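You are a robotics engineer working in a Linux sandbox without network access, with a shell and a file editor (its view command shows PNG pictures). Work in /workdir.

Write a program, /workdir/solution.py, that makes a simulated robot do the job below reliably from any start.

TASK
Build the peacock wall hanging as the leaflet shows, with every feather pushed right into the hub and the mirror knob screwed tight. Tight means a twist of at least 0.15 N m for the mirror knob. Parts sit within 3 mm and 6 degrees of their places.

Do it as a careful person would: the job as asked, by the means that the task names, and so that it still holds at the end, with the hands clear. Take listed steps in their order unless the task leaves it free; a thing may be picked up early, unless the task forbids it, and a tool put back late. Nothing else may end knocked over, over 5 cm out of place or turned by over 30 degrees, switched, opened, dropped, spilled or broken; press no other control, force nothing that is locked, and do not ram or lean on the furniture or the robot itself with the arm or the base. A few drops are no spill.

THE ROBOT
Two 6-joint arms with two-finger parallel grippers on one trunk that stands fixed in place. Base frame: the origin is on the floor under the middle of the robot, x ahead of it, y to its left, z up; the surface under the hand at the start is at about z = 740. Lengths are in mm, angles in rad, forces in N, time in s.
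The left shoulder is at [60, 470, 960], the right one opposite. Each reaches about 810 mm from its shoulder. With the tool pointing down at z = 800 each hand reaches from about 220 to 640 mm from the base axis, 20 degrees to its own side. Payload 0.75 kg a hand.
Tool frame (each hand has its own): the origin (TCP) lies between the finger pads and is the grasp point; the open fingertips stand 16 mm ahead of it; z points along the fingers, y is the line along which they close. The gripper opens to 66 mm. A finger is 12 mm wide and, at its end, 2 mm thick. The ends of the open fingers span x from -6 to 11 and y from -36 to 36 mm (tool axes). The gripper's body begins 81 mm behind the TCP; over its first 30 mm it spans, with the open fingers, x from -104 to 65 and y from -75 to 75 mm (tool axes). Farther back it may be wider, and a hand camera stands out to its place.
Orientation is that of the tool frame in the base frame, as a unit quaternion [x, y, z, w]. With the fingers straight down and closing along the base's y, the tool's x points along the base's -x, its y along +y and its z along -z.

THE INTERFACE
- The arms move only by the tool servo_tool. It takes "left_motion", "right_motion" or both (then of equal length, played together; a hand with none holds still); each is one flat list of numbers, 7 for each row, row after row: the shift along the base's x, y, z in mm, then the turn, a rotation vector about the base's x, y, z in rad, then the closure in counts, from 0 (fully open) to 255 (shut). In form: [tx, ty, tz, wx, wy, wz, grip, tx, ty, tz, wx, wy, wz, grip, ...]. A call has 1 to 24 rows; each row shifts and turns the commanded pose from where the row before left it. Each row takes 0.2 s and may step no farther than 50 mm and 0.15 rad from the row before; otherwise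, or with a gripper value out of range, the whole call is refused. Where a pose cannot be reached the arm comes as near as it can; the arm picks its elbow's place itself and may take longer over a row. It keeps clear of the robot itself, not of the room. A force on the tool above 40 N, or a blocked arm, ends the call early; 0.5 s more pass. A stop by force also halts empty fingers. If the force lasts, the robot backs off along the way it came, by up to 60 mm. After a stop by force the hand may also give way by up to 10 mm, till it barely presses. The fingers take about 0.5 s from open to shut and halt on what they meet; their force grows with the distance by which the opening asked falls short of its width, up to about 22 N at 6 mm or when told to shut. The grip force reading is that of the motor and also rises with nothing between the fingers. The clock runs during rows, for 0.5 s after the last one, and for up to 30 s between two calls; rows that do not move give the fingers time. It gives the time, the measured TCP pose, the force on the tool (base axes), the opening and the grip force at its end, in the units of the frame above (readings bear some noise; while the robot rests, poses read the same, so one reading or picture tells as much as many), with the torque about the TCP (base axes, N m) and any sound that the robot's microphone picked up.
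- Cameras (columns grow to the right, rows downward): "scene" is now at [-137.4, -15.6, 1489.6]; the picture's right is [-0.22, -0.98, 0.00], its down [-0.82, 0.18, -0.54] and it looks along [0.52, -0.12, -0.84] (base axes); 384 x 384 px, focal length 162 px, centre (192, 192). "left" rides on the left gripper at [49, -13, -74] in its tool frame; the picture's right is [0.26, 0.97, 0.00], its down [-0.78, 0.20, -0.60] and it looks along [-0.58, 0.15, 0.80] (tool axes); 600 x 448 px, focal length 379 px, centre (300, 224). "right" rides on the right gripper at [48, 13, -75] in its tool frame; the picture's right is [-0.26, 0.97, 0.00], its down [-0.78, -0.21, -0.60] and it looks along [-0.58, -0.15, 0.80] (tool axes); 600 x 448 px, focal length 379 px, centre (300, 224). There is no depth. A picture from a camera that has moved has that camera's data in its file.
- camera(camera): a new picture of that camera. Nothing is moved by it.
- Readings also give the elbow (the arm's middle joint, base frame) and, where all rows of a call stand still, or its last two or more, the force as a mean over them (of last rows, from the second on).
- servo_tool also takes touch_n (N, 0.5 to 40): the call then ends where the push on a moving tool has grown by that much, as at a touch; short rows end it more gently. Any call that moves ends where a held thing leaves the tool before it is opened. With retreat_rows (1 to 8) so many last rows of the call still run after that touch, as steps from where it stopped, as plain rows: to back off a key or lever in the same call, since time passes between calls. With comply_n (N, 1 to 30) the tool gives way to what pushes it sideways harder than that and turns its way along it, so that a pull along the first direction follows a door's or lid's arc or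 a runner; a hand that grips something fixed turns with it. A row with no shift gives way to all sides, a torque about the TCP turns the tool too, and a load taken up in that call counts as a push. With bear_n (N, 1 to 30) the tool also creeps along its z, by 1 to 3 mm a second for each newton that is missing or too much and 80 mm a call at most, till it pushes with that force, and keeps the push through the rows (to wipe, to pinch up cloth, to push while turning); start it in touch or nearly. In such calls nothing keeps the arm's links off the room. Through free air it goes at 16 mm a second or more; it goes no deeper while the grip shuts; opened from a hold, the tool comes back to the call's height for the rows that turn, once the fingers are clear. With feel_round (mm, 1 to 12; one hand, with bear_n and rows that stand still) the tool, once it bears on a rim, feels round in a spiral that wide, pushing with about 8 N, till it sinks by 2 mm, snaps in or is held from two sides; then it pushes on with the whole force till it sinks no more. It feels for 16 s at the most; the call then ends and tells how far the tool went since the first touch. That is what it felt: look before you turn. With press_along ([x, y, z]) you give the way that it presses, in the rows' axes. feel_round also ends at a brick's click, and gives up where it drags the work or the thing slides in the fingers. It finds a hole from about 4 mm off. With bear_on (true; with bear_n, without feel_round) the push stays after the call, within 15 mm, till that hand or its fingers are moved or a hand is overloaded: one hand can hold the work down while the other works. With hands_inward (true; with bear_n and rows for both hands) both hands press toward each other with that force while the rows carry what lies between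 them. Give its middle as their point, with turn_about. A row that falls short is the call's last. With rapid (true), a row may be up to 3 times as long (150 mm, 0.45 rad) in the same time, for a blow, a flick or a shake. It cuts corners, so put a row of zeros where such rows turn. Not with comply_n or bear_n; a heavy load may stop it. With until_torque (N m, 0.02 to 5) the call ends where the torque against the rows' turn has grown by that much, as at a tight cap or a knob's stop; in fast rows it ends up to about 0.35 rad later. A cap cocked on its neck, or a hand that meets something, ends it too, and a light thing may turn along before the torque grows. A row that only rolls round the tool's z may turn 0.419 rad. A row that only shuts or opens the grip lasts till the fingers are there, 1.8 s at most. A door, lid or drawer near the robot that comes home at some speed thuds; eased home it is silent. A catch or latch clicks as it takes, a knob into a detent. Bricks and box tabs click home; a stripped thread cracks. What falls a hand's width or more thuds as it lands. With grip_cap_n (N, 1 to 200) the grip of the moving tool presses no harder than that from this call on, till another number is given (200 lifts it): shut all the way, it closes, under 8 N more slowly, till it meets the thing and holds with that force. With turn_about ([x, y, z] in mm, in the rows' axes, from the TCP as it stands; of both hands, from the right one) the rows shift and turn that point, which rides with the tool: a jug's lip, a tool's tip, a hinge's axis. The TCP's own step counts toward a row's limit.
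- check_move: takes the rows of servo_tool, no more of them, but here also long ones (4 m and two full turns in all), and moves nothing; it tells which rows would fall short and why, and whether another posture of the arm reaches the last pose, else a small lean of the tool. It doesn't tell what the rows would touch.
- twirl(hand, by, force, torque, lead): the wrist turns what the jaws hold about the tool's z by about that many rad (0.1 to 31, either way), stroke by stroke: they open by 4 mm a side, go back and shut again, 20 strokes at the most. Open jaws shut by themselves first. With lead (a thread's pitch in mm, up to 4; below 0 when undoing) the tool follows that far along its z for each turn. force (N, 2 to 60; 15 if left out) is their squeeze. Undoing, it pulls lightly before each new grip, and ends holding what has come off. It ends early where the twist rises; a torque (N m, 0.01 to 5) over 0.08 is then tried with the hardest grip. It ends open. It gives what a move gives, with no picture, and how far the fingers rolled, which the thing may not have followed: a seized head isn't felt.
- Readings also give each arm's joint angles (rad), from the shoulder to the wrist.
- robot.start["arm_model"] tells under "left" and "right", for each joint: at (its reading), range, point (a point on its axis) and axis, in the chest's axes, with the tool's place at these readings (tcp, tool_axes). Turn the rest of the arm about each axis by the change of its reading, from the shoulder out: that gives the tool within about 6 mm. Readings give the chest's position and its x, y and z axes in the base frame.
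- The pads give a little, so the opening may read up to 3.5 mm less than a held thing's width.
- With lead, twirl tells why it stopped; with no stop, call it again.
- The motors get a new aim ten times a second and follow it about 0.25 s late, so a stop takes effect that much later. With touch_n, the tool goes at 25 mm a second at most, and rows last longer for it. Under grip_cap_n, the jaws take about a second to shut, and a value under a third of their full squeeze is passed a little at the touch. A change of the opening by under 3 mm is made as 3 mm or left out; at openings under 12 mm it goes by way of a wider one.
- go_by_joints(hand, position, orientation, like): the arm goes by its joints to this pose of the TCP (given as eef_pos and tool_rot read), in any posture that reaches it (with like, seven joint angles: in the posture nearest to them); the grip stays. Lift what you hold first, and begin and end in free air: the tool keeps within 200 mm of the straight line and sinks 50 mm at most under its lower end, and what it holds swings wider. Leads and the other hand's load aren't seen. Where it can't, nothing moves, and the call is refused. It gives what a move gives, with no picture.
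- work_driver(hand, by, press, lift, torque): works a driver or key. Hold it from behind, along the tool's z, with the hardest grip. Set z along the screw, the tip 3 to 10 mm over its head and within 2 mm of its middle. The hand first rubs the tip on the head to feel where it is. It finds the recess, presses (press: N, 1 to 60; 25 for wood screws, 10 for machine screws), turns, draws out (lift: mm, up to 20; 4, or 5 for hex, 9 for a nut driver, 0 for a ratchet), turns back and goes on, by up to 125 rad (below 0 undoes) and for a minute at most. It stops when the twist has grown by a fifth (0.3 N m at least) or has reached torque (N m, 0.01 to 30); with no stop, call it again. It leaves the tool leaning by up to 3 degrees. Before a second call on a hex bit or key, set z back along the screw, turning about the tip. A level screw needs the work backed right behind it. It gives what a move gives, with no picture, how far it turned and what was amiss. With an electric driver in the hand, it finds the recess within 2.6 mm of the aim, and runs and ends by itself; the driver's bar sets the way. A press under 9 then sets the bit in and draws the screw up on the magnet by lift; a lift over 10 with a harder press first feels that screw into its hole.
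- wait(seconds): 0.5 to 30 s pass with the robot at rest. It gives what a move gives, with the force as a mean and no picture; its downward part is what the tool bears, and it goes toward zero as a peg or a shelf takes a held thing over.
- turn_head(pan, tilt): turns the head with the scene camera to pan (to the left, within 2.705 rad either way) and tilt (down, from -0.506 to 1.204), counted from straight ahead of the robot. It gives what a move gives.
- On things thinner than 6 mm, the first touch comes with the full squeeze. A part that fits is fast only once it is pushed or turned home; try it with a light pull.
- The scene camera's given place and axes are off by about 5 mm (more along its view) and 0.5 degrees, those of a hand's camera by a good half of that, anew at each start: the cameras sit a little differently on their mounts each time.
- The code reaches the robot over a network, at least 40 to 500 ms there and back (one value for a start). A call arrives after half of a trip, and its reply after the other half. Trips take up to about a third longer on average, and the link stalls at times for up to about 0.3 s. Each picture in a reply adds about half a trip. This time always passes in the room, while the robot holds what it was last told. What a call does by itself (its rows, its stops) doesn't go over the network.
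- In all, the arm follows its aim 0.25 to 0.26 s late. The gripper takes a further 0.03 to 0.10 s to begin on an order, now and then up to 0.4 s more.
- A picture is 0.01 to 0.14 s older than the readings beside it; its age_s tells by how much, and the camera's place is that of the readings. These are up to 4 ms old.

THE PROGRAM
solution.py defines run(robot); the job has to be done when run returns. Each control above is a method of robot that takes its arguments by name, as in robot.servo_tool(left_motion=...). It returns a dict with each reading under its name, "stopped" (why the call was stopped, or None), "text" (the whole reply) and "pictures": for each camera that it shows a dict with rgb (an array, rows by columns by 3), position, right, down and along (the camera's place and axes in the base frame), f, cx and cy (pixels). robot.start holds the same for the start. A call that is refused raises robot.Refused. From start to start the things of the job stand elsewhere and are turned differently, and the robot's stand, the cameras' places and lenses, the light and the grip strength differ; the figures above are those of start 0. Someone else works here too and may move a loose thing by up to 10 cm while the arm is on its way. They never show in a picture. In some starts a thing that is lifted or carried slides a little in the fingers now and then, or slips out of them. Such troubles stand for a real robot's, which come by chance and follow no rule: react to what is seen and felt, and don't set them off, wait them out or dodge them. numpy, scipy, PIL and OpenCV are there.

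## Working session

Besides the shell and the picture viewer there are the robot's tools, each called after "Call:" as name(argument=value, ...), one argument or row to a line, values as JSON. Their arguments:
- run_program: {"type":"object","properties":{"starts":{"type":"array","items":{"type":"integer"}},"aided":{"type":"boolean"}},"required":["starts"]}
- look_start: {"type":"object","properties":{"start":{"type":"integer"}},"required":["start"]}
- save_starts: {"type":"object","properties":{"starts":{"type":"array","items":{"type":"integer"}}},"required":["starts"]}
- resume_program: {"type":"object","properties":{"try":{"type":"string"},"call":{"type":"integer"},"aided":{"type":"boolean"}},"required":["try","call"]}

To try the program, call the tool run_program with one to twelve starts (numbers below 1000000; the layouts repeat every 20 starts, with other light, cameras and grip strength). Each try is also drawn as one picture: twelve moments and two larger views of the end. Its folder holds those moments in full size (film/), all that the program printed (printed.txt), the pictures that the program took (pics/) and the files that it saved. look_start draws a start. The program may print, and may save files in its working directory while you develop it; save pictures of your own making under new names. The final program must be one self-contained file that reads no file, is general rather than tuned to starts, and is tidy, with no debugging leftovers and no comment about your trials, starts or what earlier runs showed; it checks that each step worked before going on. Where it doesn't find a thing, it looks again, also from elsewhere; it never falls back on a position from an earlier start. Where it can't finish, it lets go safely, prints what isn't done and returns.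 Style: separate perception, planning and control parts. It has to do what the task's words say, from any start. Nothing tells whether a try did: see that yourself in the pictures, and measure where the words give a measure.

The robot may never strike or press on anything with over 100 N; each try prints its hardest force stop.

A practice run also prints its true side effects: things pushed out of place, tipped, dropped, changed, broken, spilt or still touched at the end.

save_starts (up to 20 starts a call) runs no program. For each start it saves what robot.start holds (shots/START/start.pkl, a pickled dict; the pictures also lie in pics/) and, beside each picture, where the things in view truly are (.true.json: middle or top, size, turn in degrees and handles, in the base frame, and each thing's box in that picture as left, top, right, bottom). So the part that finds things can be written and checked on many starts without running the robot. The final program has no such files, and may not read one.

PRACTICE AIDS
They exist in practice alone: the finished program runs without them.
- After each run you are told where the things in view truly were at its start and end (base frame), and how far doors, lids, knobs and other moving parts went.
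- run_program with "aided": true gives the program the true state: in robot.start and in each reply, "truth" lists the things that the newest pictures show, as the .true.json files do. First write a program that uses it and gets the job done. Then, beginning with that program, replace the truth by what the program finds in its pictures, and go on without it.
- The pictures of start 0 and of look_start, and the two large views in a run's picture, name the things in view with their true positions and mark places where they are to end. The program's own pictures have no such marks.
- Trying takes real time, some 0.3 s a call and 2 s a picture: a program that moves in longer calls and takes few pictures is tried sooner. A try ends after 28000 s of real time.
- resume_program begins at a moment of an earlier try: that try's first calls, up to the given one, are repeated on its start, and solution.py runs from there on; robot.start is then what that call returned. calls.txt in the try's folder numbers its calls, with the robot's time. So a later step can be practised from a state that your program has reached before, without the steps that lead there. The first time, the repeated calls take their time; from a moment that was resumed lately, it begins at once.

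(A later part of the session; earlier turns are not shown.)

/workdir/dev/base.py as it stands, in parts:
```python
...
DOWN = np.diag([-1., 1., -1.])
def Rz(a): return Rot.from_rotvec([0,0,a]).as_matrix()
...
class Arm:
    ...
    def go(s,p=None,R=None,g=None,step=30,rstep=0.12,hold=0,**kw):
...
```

View /workdir/v/m.png

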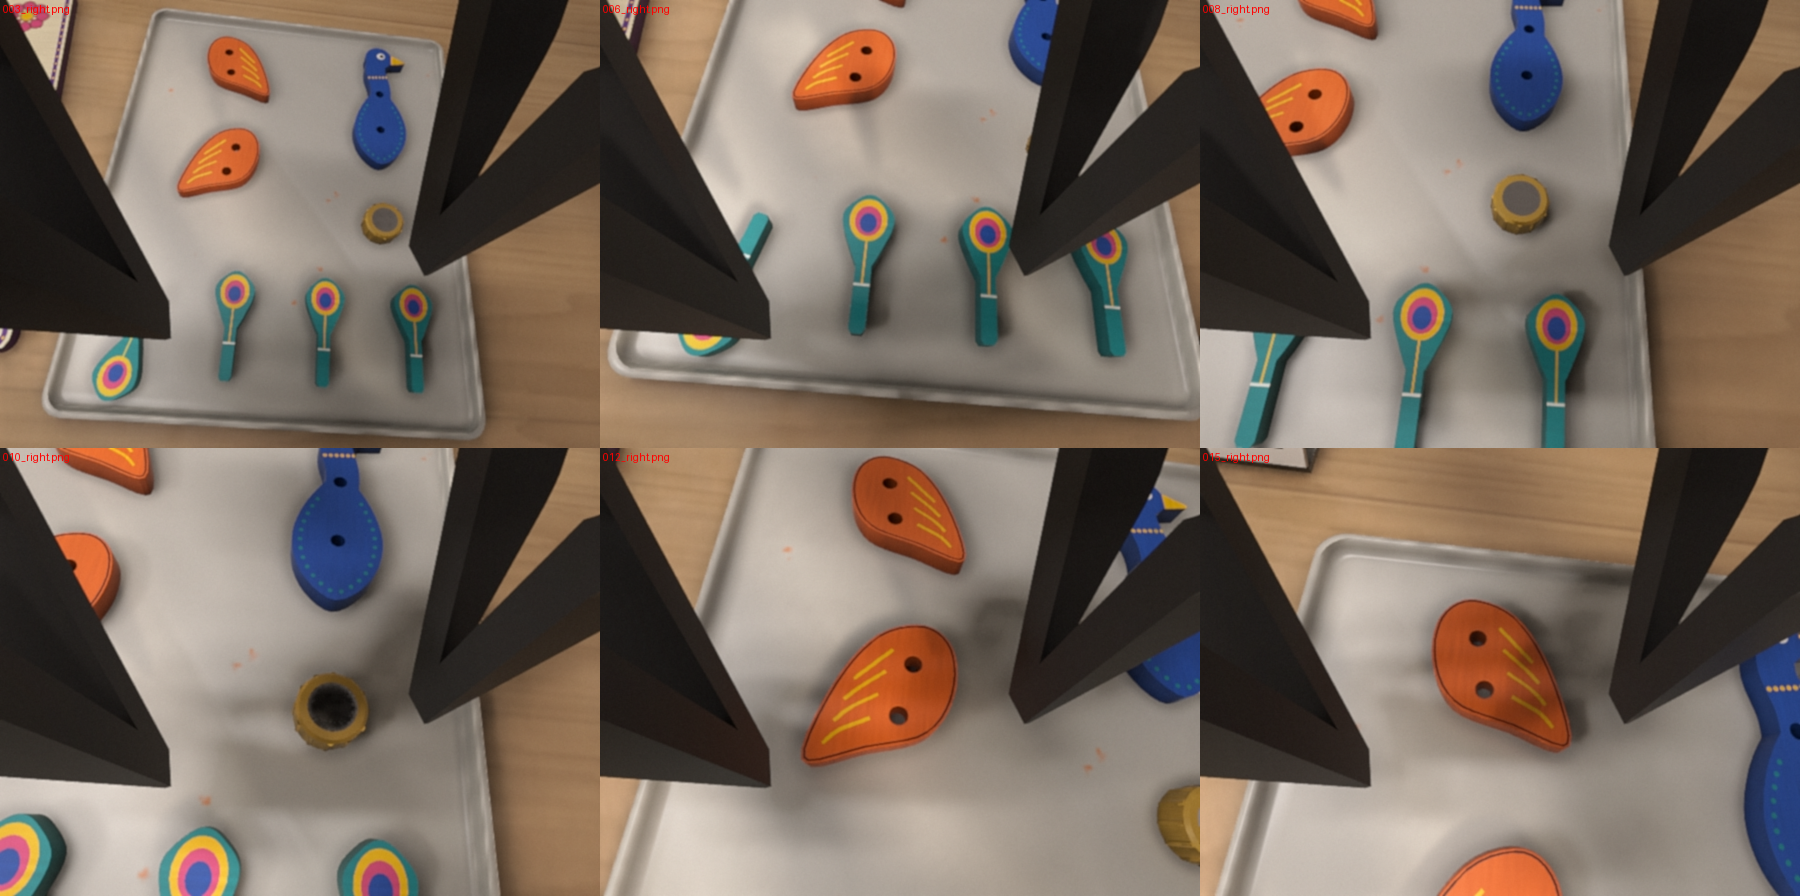

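View /workdir/v/m2.png

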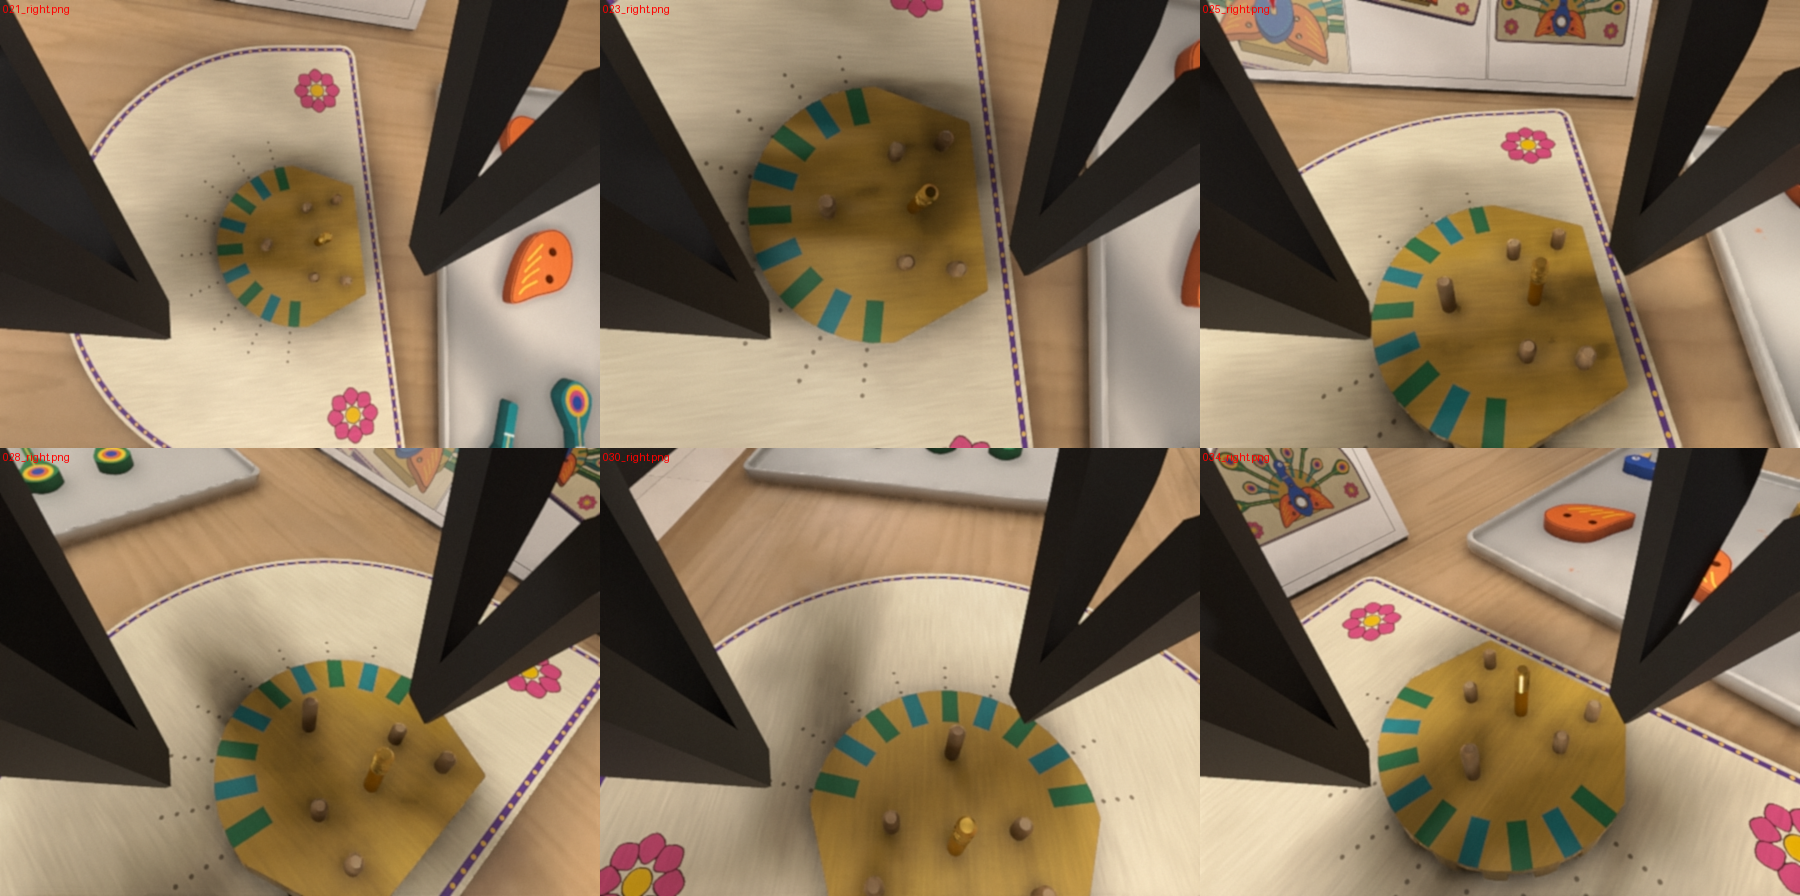

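View /workdir/v/m3.png

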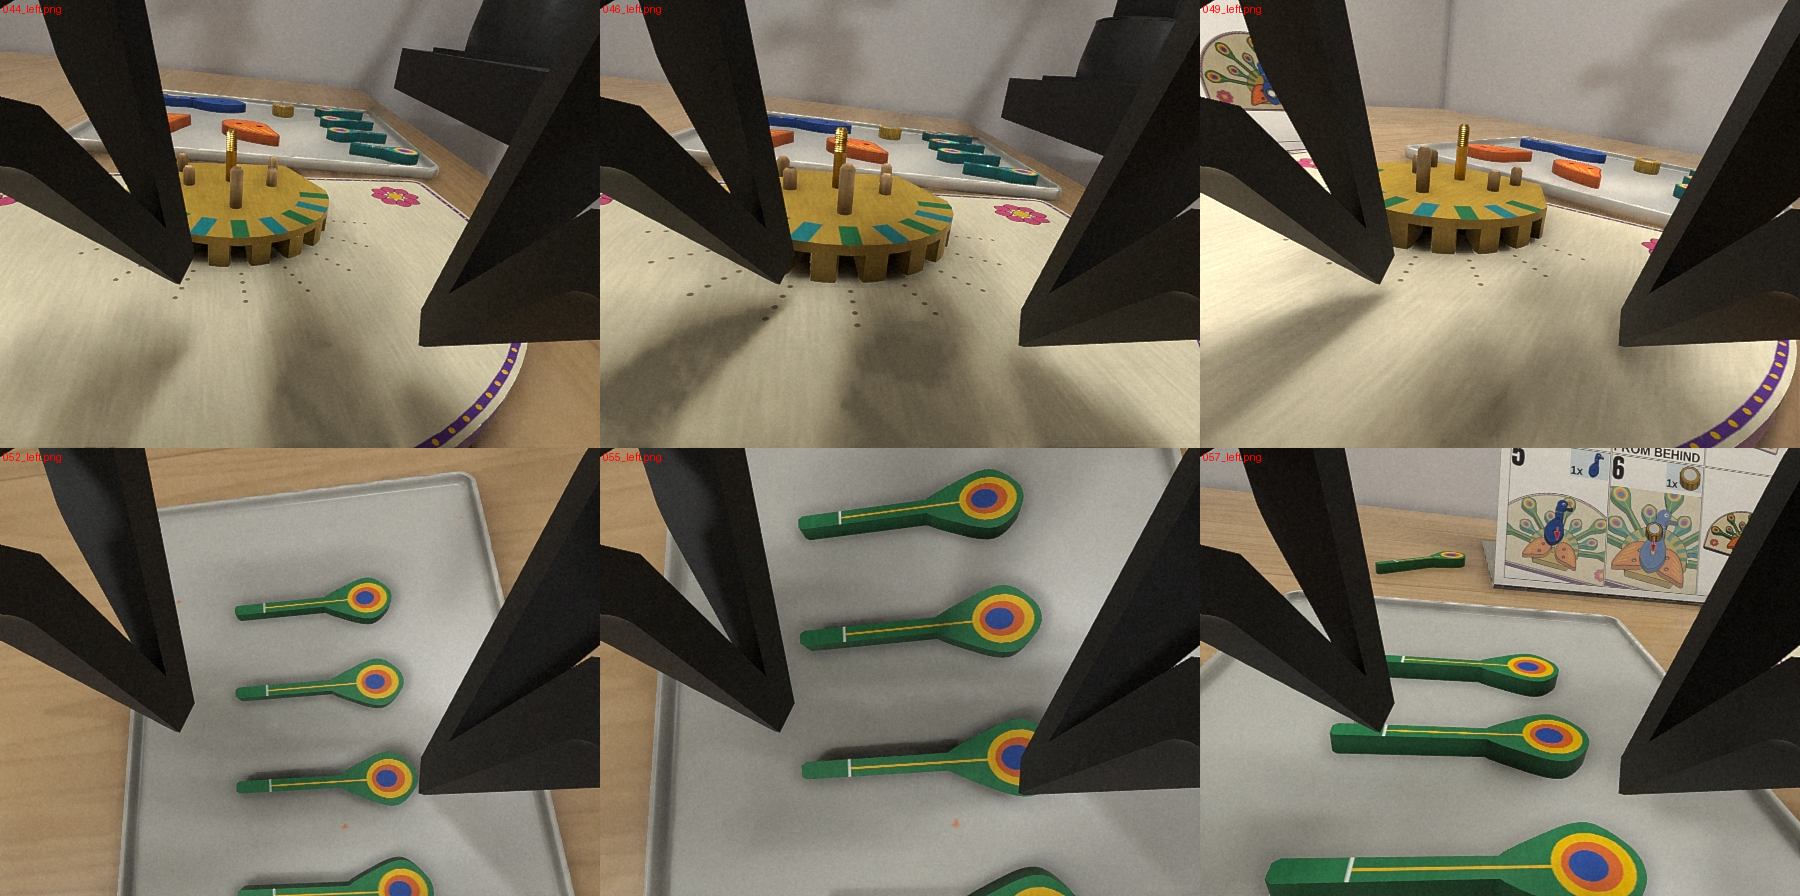

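```bash
cd /workdir; python3 - <<'EOF'
from PIL import Image
a=Image.open('runs/004_start0/pics/046_left.png').rotate(180).crop((170,110,370,330)).resize((900,990),Image.BICUBIC)
b=Image.open('runs/004_start0/pics/049_left.png').rotate(180).crop((170,100,370,320)).resize((900,990),Image.BICUBIC)
W=Image.new('RGB',(1800,990));W.paste(a,(0,0));W.paste(b,(900,0));W.save('v/m.png')
EOF
```

```text
(no output)
```

View /workdir/v/m.png

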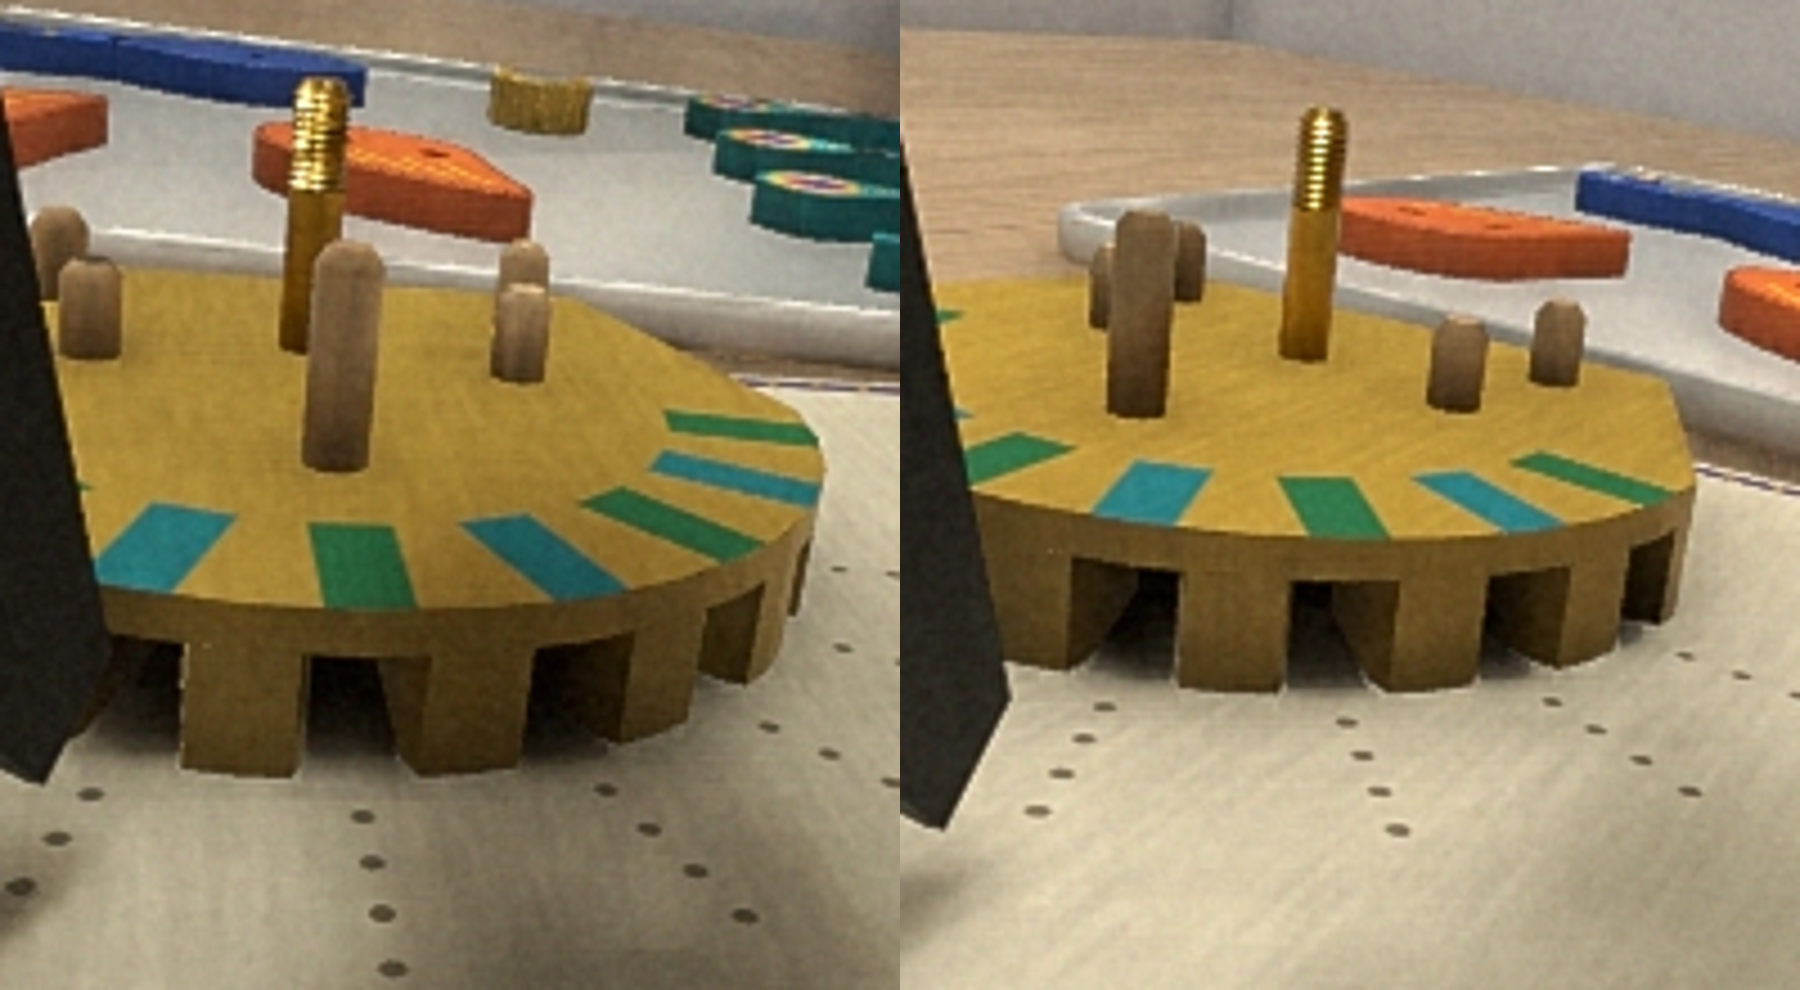

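```bash
cd /workdir; cat > dev/util.py <<'EOF'
import numpy as np, json, cv2, glob
from PIL import Image
from scipy.spatial.transform import Rotation as Rot
np.set_printoptions(precision=2, suppress=True, linewidth=170)
def load(f):
    f=f.replace('.png','').replace('.json','')
    d=json.load(open(f+'.json')); d['rgb']=np.array(Image.open(f+'.png').convert('RGB'))
    R=np.array([d['right'],d['down'],d['along']]).T
    U,_,Vt=np.linalg.svd(R); d['R']=U@Vt; d['p']=np.array(d['position'],float)
    return d
def proj(d,P,R=None,p=None):
    R=d['R'] if R is None else R; p=d['p'] if p is None else p
    q=(np.asarray(P,float)-p)@R
    return np.stack([d['cx']+d['f']*q[...,0]/q[...,2], d['cy']+d['f']*q[...,1]/q[...,2]],-1)
def back(d,uv,z,R=None,p=None):
    R=d['R'] if R is None else R; p=d['p'] if p is None else p
    uv=np.asarray(uv,float)
    r=np.stack([(uv[...,0]-d['cx'])/d['f'],(uv[...,1]-d['cy'])/d['f'],np.ones(uv.shape[:-1])],-1)@R.T
    return p+r*((z-p[2])/r[...,2])[...,None]
def rect(d,x0,x1,y0,y1,z,s,R=None,p=None,off=-0.5):
    xs=x0+(np.arange(int((x1-x0)*s))+.5)/s; ys=y1-(np.arange(int((y1-y0)*s))+.5)/s
    X,Y=np.meshgrid(xs,ys); uv=proj(d,np.stack([X,Y,np.full_like(X,z)],-1),R,p).astype(np.float32)+off
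    return cv2.remap(d['rgb'],uv[...,0],uv[...,1],cv2.INTER_CUBIC)
def grid(im,x0,y1,s,step=10):
    im=im.copy(); h,w=im.shape[:2]; o=im.copy()
    for x in range(int(np.ceil(x0/step))*step,int(x0+w/s),step):
        u=int(round((x-x0)*s-.5)); cv2.line(o,(u,0),(u,h),(255,255,255),1); cv2.putText(im,str(x),(u+1,10),0,.35,(255,0,0))
    for y in range(int(y1//step)*step,int(y1-h/s),-step):
        v=int(round((y1-y)*s-.5)); cv2.line(o,(0,v),(w,v),(255,255,255),1); cv2.putText(im,str(y),(0,v-1),0,.35,(255,0,0))
    return cv2.addWeighted(im,.75,o,.25,0)
def save(im,f='v/m.png'): Image.fromarray(np.ascontiguousarray(im)).save(f)
EOF
python3 - <<'EOF'
import sys; sys.path.insert(0,'dev')
from util import *
d=load('runs/004_start0/pics/021_right')
print(d['p'],d['R'])
# board frame approx
a=np.radians(9); Rb=Rot.from_rotvec([0,0,a]).as_matrix(); c=np.array([408,-76,0])
R=Rb.T@d['R']; p=Rb.T@(d['p']-c)
im=rect(d,-170,170,-130,120,748,4,R,p)
save(grid(im,-170,120,4,20))
EOF
```

```text
[ 392.5  -91.8 1008.6] [[-0.05  0.99  0.12]
 [ 0.99  0.06 -0.12]
 [-0.13  0.12 -0.98]]
```

View /workdir/v/m.png

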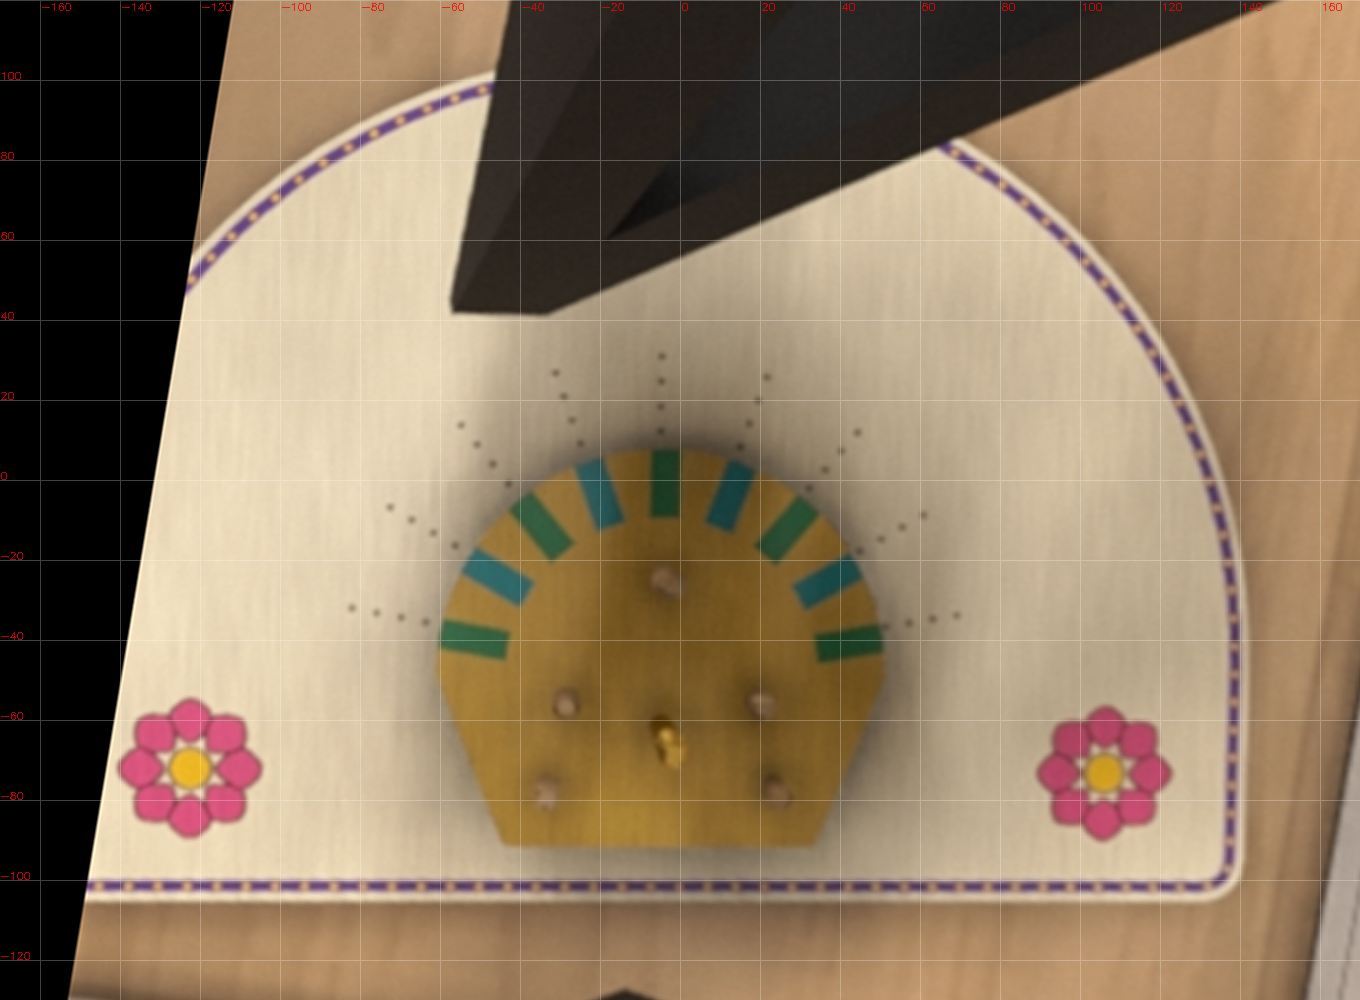

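```bash
cd /workdir; cat > dev/e3.py <<'EOF'
def run(robot):
    log=[]
    R=Arm(robot,'right'); L=Arm(robot,'left')
    L.go([300,300,1000],DOWN)
    def rows(rs,tag,**kw):
        r=robot.servo_tool(right_motion=[float(v) for x in rs for v in x],**kw)
        for x in rs:
            R.p=R.p+np.array(x[:3]); R.R=Rot.from_rotvec(x[3:6]).as_matrix()@R.R
        R.last=r
        log.append(dict(tag=tag,rows=rs,p=R.p.copy(),R=R.R.copy(),r={k:v for k,v in r.items() if k not in('pictures','truth')}))
        return r
    R.go([380,-120,840],Rz(0.3)@DOWN)
    rows([[0]*7],'start')
    for i in range(3): rows([[0]*7]*10,'wait')
    for ax in range(3):
        for sg,n in((1,10),(-1,20),(1,10)):
            for i in range(n):
                d=[0.]*7; d[ax]=1.5*sg; rows([d],'ax%d'%ax)
    for ax in range(3,6):
        for sg,n in((1,6),(-1,12),(1,6)):
            for i in range(n):
                d=[0.]*7; d[ax]=0.01*sg; rows([d],'ax%d'%ax)
    r=rows([[40,40,0,0,0,0,0]]*5,'far'); print(r['text'])
    r=rows([[-40,-40,0,0,0,0,0]]*5,'back'); print(r['text'])
    print(robot.check_move(right_motion=[300,300,0,0,0,0,0])['text'])
    pickle.dump((robot.start['arm_model'],log),open('log.pkl','wb'))
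EOF
cat dev/base.py dev/e3.py > solution.py
```

```text
(no output)
```

Call:
run_program(
  starts=[0],
)

```text
start 0: the program crashed; ended at 179 s after 199 calls; force stops 0; side effects: none; picture: runs/005_start0/film.png
truly, at the start (base frame, mm): peacock board middle [408.0, -76.0, 766.0], turned 9.0 degrees; long feather middle [252.0, 247.0, 750.0], turned -91.0 degrees; short feather middle [286.0, -267.0, 750.0], turned 167.0 degrees; long feather middle [310.0, 247.0, 750.0], turned -91.0 degrees; short feather middle [300.0, -322.0, 750.0], turned 0.0 degrees; long feather middle [368.0, 246.0, 750.0], turned -91.0 degrees; short feather middle [300.0, -378.0, 750.0], turned 0.0 degrees; long feather middle [426.0, 245.0, 750.0], turned -91.0 degrees; short feather middle [300.0, -434.0, 750.0], turned 0.0 degrees; long feather middle [645.0, 282.0, 745.0], turned -51.0 degrees; peacock wing middle [411.0, -301.0, 750.0], turned -90.0 degrees; peacock wing middle [499.0, -303.0, 750.0], turned -90.0 degrees; peacock body middle [477.0, -417.0, 750.0], turned -90.0 degrees; mirror knob middle [374.0, -416.0, 752.0], turned -90.0 degrees; long feather tray middle [368.0, 246.0, 746.0], turned -91.0 degrees; peacock piece tray middle [400.0, -350.0, 746.0], turned -90.0 degrees
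truly, at the end (base frame, mm): peacock board middle [408.0, -76.0, 766.0], turned 9.0 degrees; long feather middle [252.0, 247.0, 750.0], turned -91.0 degrees; long feather middle [310.0, 247.0, 750.0], turned -91.0 degrees; long feather middle [368.0, 246.0, 750.0], turned -91.0 degrees; short feather middle [300.0, -378.0, 750.0], turned 0.0 degrees; long feather middle [426.0, 245.0, 750.0], turned -91.0 degrees; short feather middle [300.0, -434.0, 750.0], turned 0.0 degrees; long feather middle [645.0, 282.0, 745.0], turned -51.0 degrees; peacock wing middle [411.0, -301.0, 750.0], turned -90.0 degrees; peacock wing middle [499.0, -303.0, 750.0], turned -90.0 degrees; peacock body middle [477.0, -417.0, 750.0], turned -90.0 degrees; peacock piece tray middle [400.0, -350.0, 746.0], turned -90.0 degrees; long feather tray middle [368.0, 246.0, 746.0], turned -91.0 degrees; peacock leaflet middle [691.0, 2.0, 873.0], turned -90.0 degrees
left cmd [ 300.  300. 1000.] err [ 1.3 -1.1  2.9] [-0.23  0.23  0.11] F [4.3, -4.3, 1.1] w 66.0 q [0.613, -0.188, 0.0, 1.97, 0.005, 1.36, 0.613] t 2.2 []
right cmd [ 380. -120.  840.] err [-6.5 -3.5  1. ] [-0.2   0.55 -0.05] F [-5.0, -4.7, 0.7] w 66.0 q [0.833, 0.546, 0.0, 1.529, 0.005, 1.077, 0.531] t 4.7 []
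Traceback (most recent call last):
  File "solution.py", line 53, in run
    r=rows([[40,40,0,0,0,0,0]]*5,'far'); print(r['text'])
  File "solution.py", line 36, in rows
    r=robot.servo_tool(right_motion=[float(v) for x in rs for v in x],**kw)
Refused: row 1 steps farther than a row can; nothing moved
```

```bash
cd /workdir; ls runs/005*; grep -v -E '^(left_|chest|head)' runs/005*/printed.txt | cut -c1-400
```

```text
calls.txt
film
film.png
pics
printed.txt
solution.py
left cmd [ 300.  300. 1000.] err [ 1.3 -1.1  2.9] [-0.23  0.23  0.11] F [4.3, -4.3, 1.1] w 66.0 q [0.613, -0.188, 0.0, 1.97, 0.005, 1.36, 0.613] t 2.2 []
right cmd [ 380. -120.  840.] err [-6.5 -3.5  1. ] [-0.2   0.55 -0.05] F [-5.0, -4.7, 0.7] w 66.0 q [0.833, 0.546, 0.0, 1.529, 0.005, 1.077, 0.531] t 4.7 []
Traceback (most recent call last):
  File "solution.py", line 53, in run
    r=rows([[40,40,0,0,0,0,0]]*5,'far'); print(r['text'])
  File "solution.py", line 36, in rows
    r=robot.servo_tool(right_motion=[float(v) for x in rs for v in x],**kw)
Refused: row 1 steps farther than a row can; nothing moved
```

```bash
cd /workdir; python3 - <<'EOF'
s=open('dev/e3.py').read()
s=s.replace("""    r=rows([[40,40,0,0,0,0,0]]*5,'far'); print(r['text'])
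    r=rows([[-40,-40,0,0,0,0,0]]*5,'back'); print(r['text'])
""","""    pickle.dump((robot.start['arm_model'],log),open('log.pkl','wb'))
    r=rows([[30,30,0,0,0,0,0]]*6,'far'); print(r['text'])
    r=rows([[-30,-30,0,0,0,0,0]]*6,'back'); print(r['text'])
""").replace("((1,10),(-1,20),(1,10))","((1,8),(-1,16),(1,8))").replace("((1,6),(-1,12),(1,6))","((1,4),(-1,8),(1,4))").replace("0.01*sg","0.015*sg").replace("1.5*sg","2*sg")
open('dev/e3.py','w').write(s)
EOF
cat dev/base.py dev/e3.py > solution.py
```

```text
(no output)
```

Call:
run_program(
  starts=[0],
  aided=true,
)

```text
start 0: the program ran to its end; ended at 142 s after 153 calls; force stops 0; side effects: none; picture: runs/006_start0/film.png
truly, at the start (base frame, mm): peacock board middle [408.0, -76.0, 766.0], turned 9.0 degrees; long feather middle [252.0, 247.0, 750.0], turned -91.0 degrees; short feather middle [286.0, -267.0, 750.0], turned 167.0 degrees; long feather middle [310.0, 247.0, 750.0], turned -91.0 degrees; short feather middle [300.0, -322.0, 750.0], turned 0.0 degrees; long feather middle [368.0, 246.0, 750.0], turned -91.0 degrees; short feather middle [300.0, -378.0, 750.0], turned 0.0 degrees; long feather middle [426.0, 245.0, 750.0], turned -91.0 degrees; short feather middle [300.0, -434.0, 750.0], turned 0.0 degrees; long feather middle [645.0, 282.0, 745.0], turned -51.0 degrees; peacock wing middle [411.0, -301.0, 750.0], turned -90.0 degrees; peacock wing middle [499.0, -303.0, 750.0], turned -90.0 degrees; peacock body middle [477.0, -417.0, 750.0], turned -90.0 degrees; mirror knob middle [374.0, -416.0, 752.0], turned -90.0 degrees; long feather tray middle [368.0, 246.0, 746.0], turned -91.0 degrees; peacock piece tray middle [400.0, -350.0, 746.0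], turned -90.0 degrees
truly, at the end (base frame, mm): peacock board middle [408.0, -76.0, 766.0], turned 9.0 degrees; long feather middle [252.0, 247.0, 750.0], turned -91.0 degrees; short feather middle [286.0, -267.0, 750.0], turned 167.0 degrees; long feather middle [310.0, 247.0, 750.0], turned -91.0 degrees; short feather middle [300.0, -322.0, 750.0], turned 0.0 degrees; long feather middle [368.0, 246.0, 750.0], turned -91.0 degrees; short feather middle [300.0, -378.0, 750.0], turned 0.0 degrees; long feather middle [426.0, 245.0, 750.0], turned -91.0 degrees; short feather middle [300.0, -434.0, 750.0], turned 0.0 degrees; long feather middle [645.0, 282.0, 745.0], turned -51.0 degrees; peacock wing middle [411.0, -301.0, 750.0], turned -90.0 degrees; peacock wing middle [499.0, -303.0, 750.0], turned -90.0 degrees; peacock body middle [477.0, -417.0, 750.0], turned -90.0 degrees; peacock piece tray middle [400.0, -350.0, 746.0], turned -90.0 degrees; long feather tray middle [368.0, 246.0, 746.0], turned -91.0 degrees; peacock leaflet middle [691.0, 2.0, 873.0], turned -90.0 degrees
left cmd [ 300.  300. 1000.] err [ 1.3 -1.1  2.9] [-0.23  0.23  0.11] F [4.3, -4.3, 1.1] w 66.0 q [0.613, -0.188, 0.0, 1.97, 0.005, 1.36, 0.613] t 2.2 []
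right cmd [ 380. -120.  840.] err [-6.5 -3.5  1. ] [-0.2   0.55 -0.05] F [-5.0, -4.7, 0.7] w 66.0 q [0.833, 0.546, 0.0, 1.529, 0.005, 1.077, 0.531] t 4.7 []
time: 139.5
left_eef_pos: [299.3, 301.2, 1002.4]
left_tool_rot: [0.0, 1.0, -0.004, -0.001]
left_ft_force: [-0.2, 0.6, 0.7]
left_wrist_torque: [0.0, 0.05, -0.04]
left_gripper_width: 66.0
left_gripper_force: 0.1
left_joint angles: [0.609, -0.199, 0.0, 1.983, 0.007, 1.354, 0.606]
left_elbow: [58.8, 470.1, 1266.1]
right_eef_pos: [467.6, -30.1, 835.3]
right_tool_rot: [-0.148, 0.989, 0.0, -0.004]
right_ft_force: [-3.6, -3.8, 2.5]
right_wrist_torque: [0.06, -0.04, -0.07]
right_gripper_width: 66.0
right_gripper_force: 0.1
right_joint angles: [0.822, 1.225, 0.0, 0.25, 0.005, 1.676, 0.525]
right_elbow: [266.0, -249.0, 1005.9]
right hand out of reach, approached as far as the arm can: row 4 (row 4: joint 2 at its end (1 is at the shoulder); short by 39.0 mm and 0.0 rad)
right joints allow a turn about the tool's z of: [2.443, -3.491]
chest position: [-0.1, -0.0, 959.7]
chest axes: [[1.0, 0.0, 0.0], [0.0, 1.0, 0.0], [0.0, 0.0, 1.0]]
head pan, tilt: [-0.22, 1.004]
time: 141.7
left_eef_pos: [299.3, 301.2, 1002.4]
left_tool_rot: [0.0, 1.0, -0.004, -0.001]
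left_ft_force: [0.8, 0.0, -0.3]
left_wrist_torque: [-0.01, 0.02, 0.0]
left_gripper_width: 66.0
left_gripper_force: 0.1
left_joint angles: [0.609, -0.199, 0.0, 1.983, 0.007, 1.354, 0.606]
left_elbow: [58.8, 470.1, 1266.1]
right_eef_pos: [293.0, -211.1, 838.0]
right_tool_rot: [-0.149, 0.989, -0.002, -0.005]
right_ft_force: [3.5, 4.8, -3.4]
right_wrist_torque: [-0.02, -0.01, 0.13]
right_gripper_width: 66.0
right_gripper_force: 0.1
right_joint angles: [0.836, 0.234, 0.0, 2.07, 0.005, 0.85, 0.531]
right_elbow: [144.8, -375.9, 1237.8]
right joints allow a turn about the tool's z of: [2.443, -3.491]
chest position: [-0.1, -0.0, 959.7]
chest axes: [[1.0, 0.0, 0.0], [0.0, 1.0, 0.0], [0.0, 0.0, 1.0]]
head pan, tilt: [-0.22, 1.004]
right hand would fall short: row 1 (row 1: joint 2 at its end (1 is at the shoulder); short by 169.0 mm and 0.0 rad; no clear posture reaches the last pose from here)
```

```bash
cd /workdir; ls runs/006*; grep -v -E '^(left_|chest|head)' runs/006*/printed.txt | cut -c1-600; python3 -c "import matplotlib; print(matplotlib.__version__)"
```

```text
calls.txt
film
film.png
log.pkl
pics
printed.txt
solution.py
left cmd [ 300.  300. 1000.] err [ 1.3 -1.1  2.9] [-0.23  0.23  0.11] F [4.3, -4.3, 1.1] w 66.0 q [0.613, -0.188, 0.0, 1.97, 0.005, 1.36, 0.613] t 2.2 []
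right cmd [ 380. -120.  840.] err [-6.5 -3.5  1. ] [-0.2   0.55 -0.05] F [-5.0, -4.7, 0.7] w 66.0 q [0.833, 0.546, 0.0, 1.529, 0.005, 1.077, 0.531] t 4.7 []
time: 139.5
right_eef_pos: [467.6, -30.1, 835.3]
right_tool_rot: [-0.148, 0.989, 0.0, -0.004]
right_ft_force: [-3.6, -3.8, 2.5]
right_wrist_torque: [0.06, -0.04, -0.07]
right_gripper_width: 66.0
right_gripper_force: 0.1
right_joint angles: [0.822, 1.225, 0.0, 0.25, 0.005, 1.676, 0.525]
right_elbow: [266.0, -249.0, 1005.9]
right hand out of reach, approached as far as the arm can: row 4 (row 4: joint 2 at its end (1 is at the shoulder); short by 39.0 mm and 0.0 rad)
right joints allow a turn about the tool's z of: [2.443, -3.491]
time: 141.7
right_eef_pos: [293.0, -211.1, 838.0]
right_tool_rot: [-0.149, 0.989, -0.002, -0.005]
right_ft_force: [3.5, 4.8, -3.4]
right_wrist_torque: [-0.02, -0.01, 0.13]
right_gripper_width: 66.0
right_gripper_force: 0.1
right_joint angles: [0.836, 0.234, 0.0, 2.07, 0.005, 0.85, 0.531]
right_elbow: [144.8, -375.9, 1237.8]
right joints allow a turn about the tool's z of: [2.443, -3.491]
right hand would fall short: row 1 (row 1: joint 2 at its end (1 is at the shoulder); short by 169.0 mm and 0.0 rad; no clear posture reaches the last pose from here)Traceback (most recent call last):
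  File "<string>", line 1, in <module>
    import matplotlib; print(matplotlib.__version__)
    ^^^^^^^^^^^^^^^^^
ModuleNotFoundError: No module named 'matplotlib'
```

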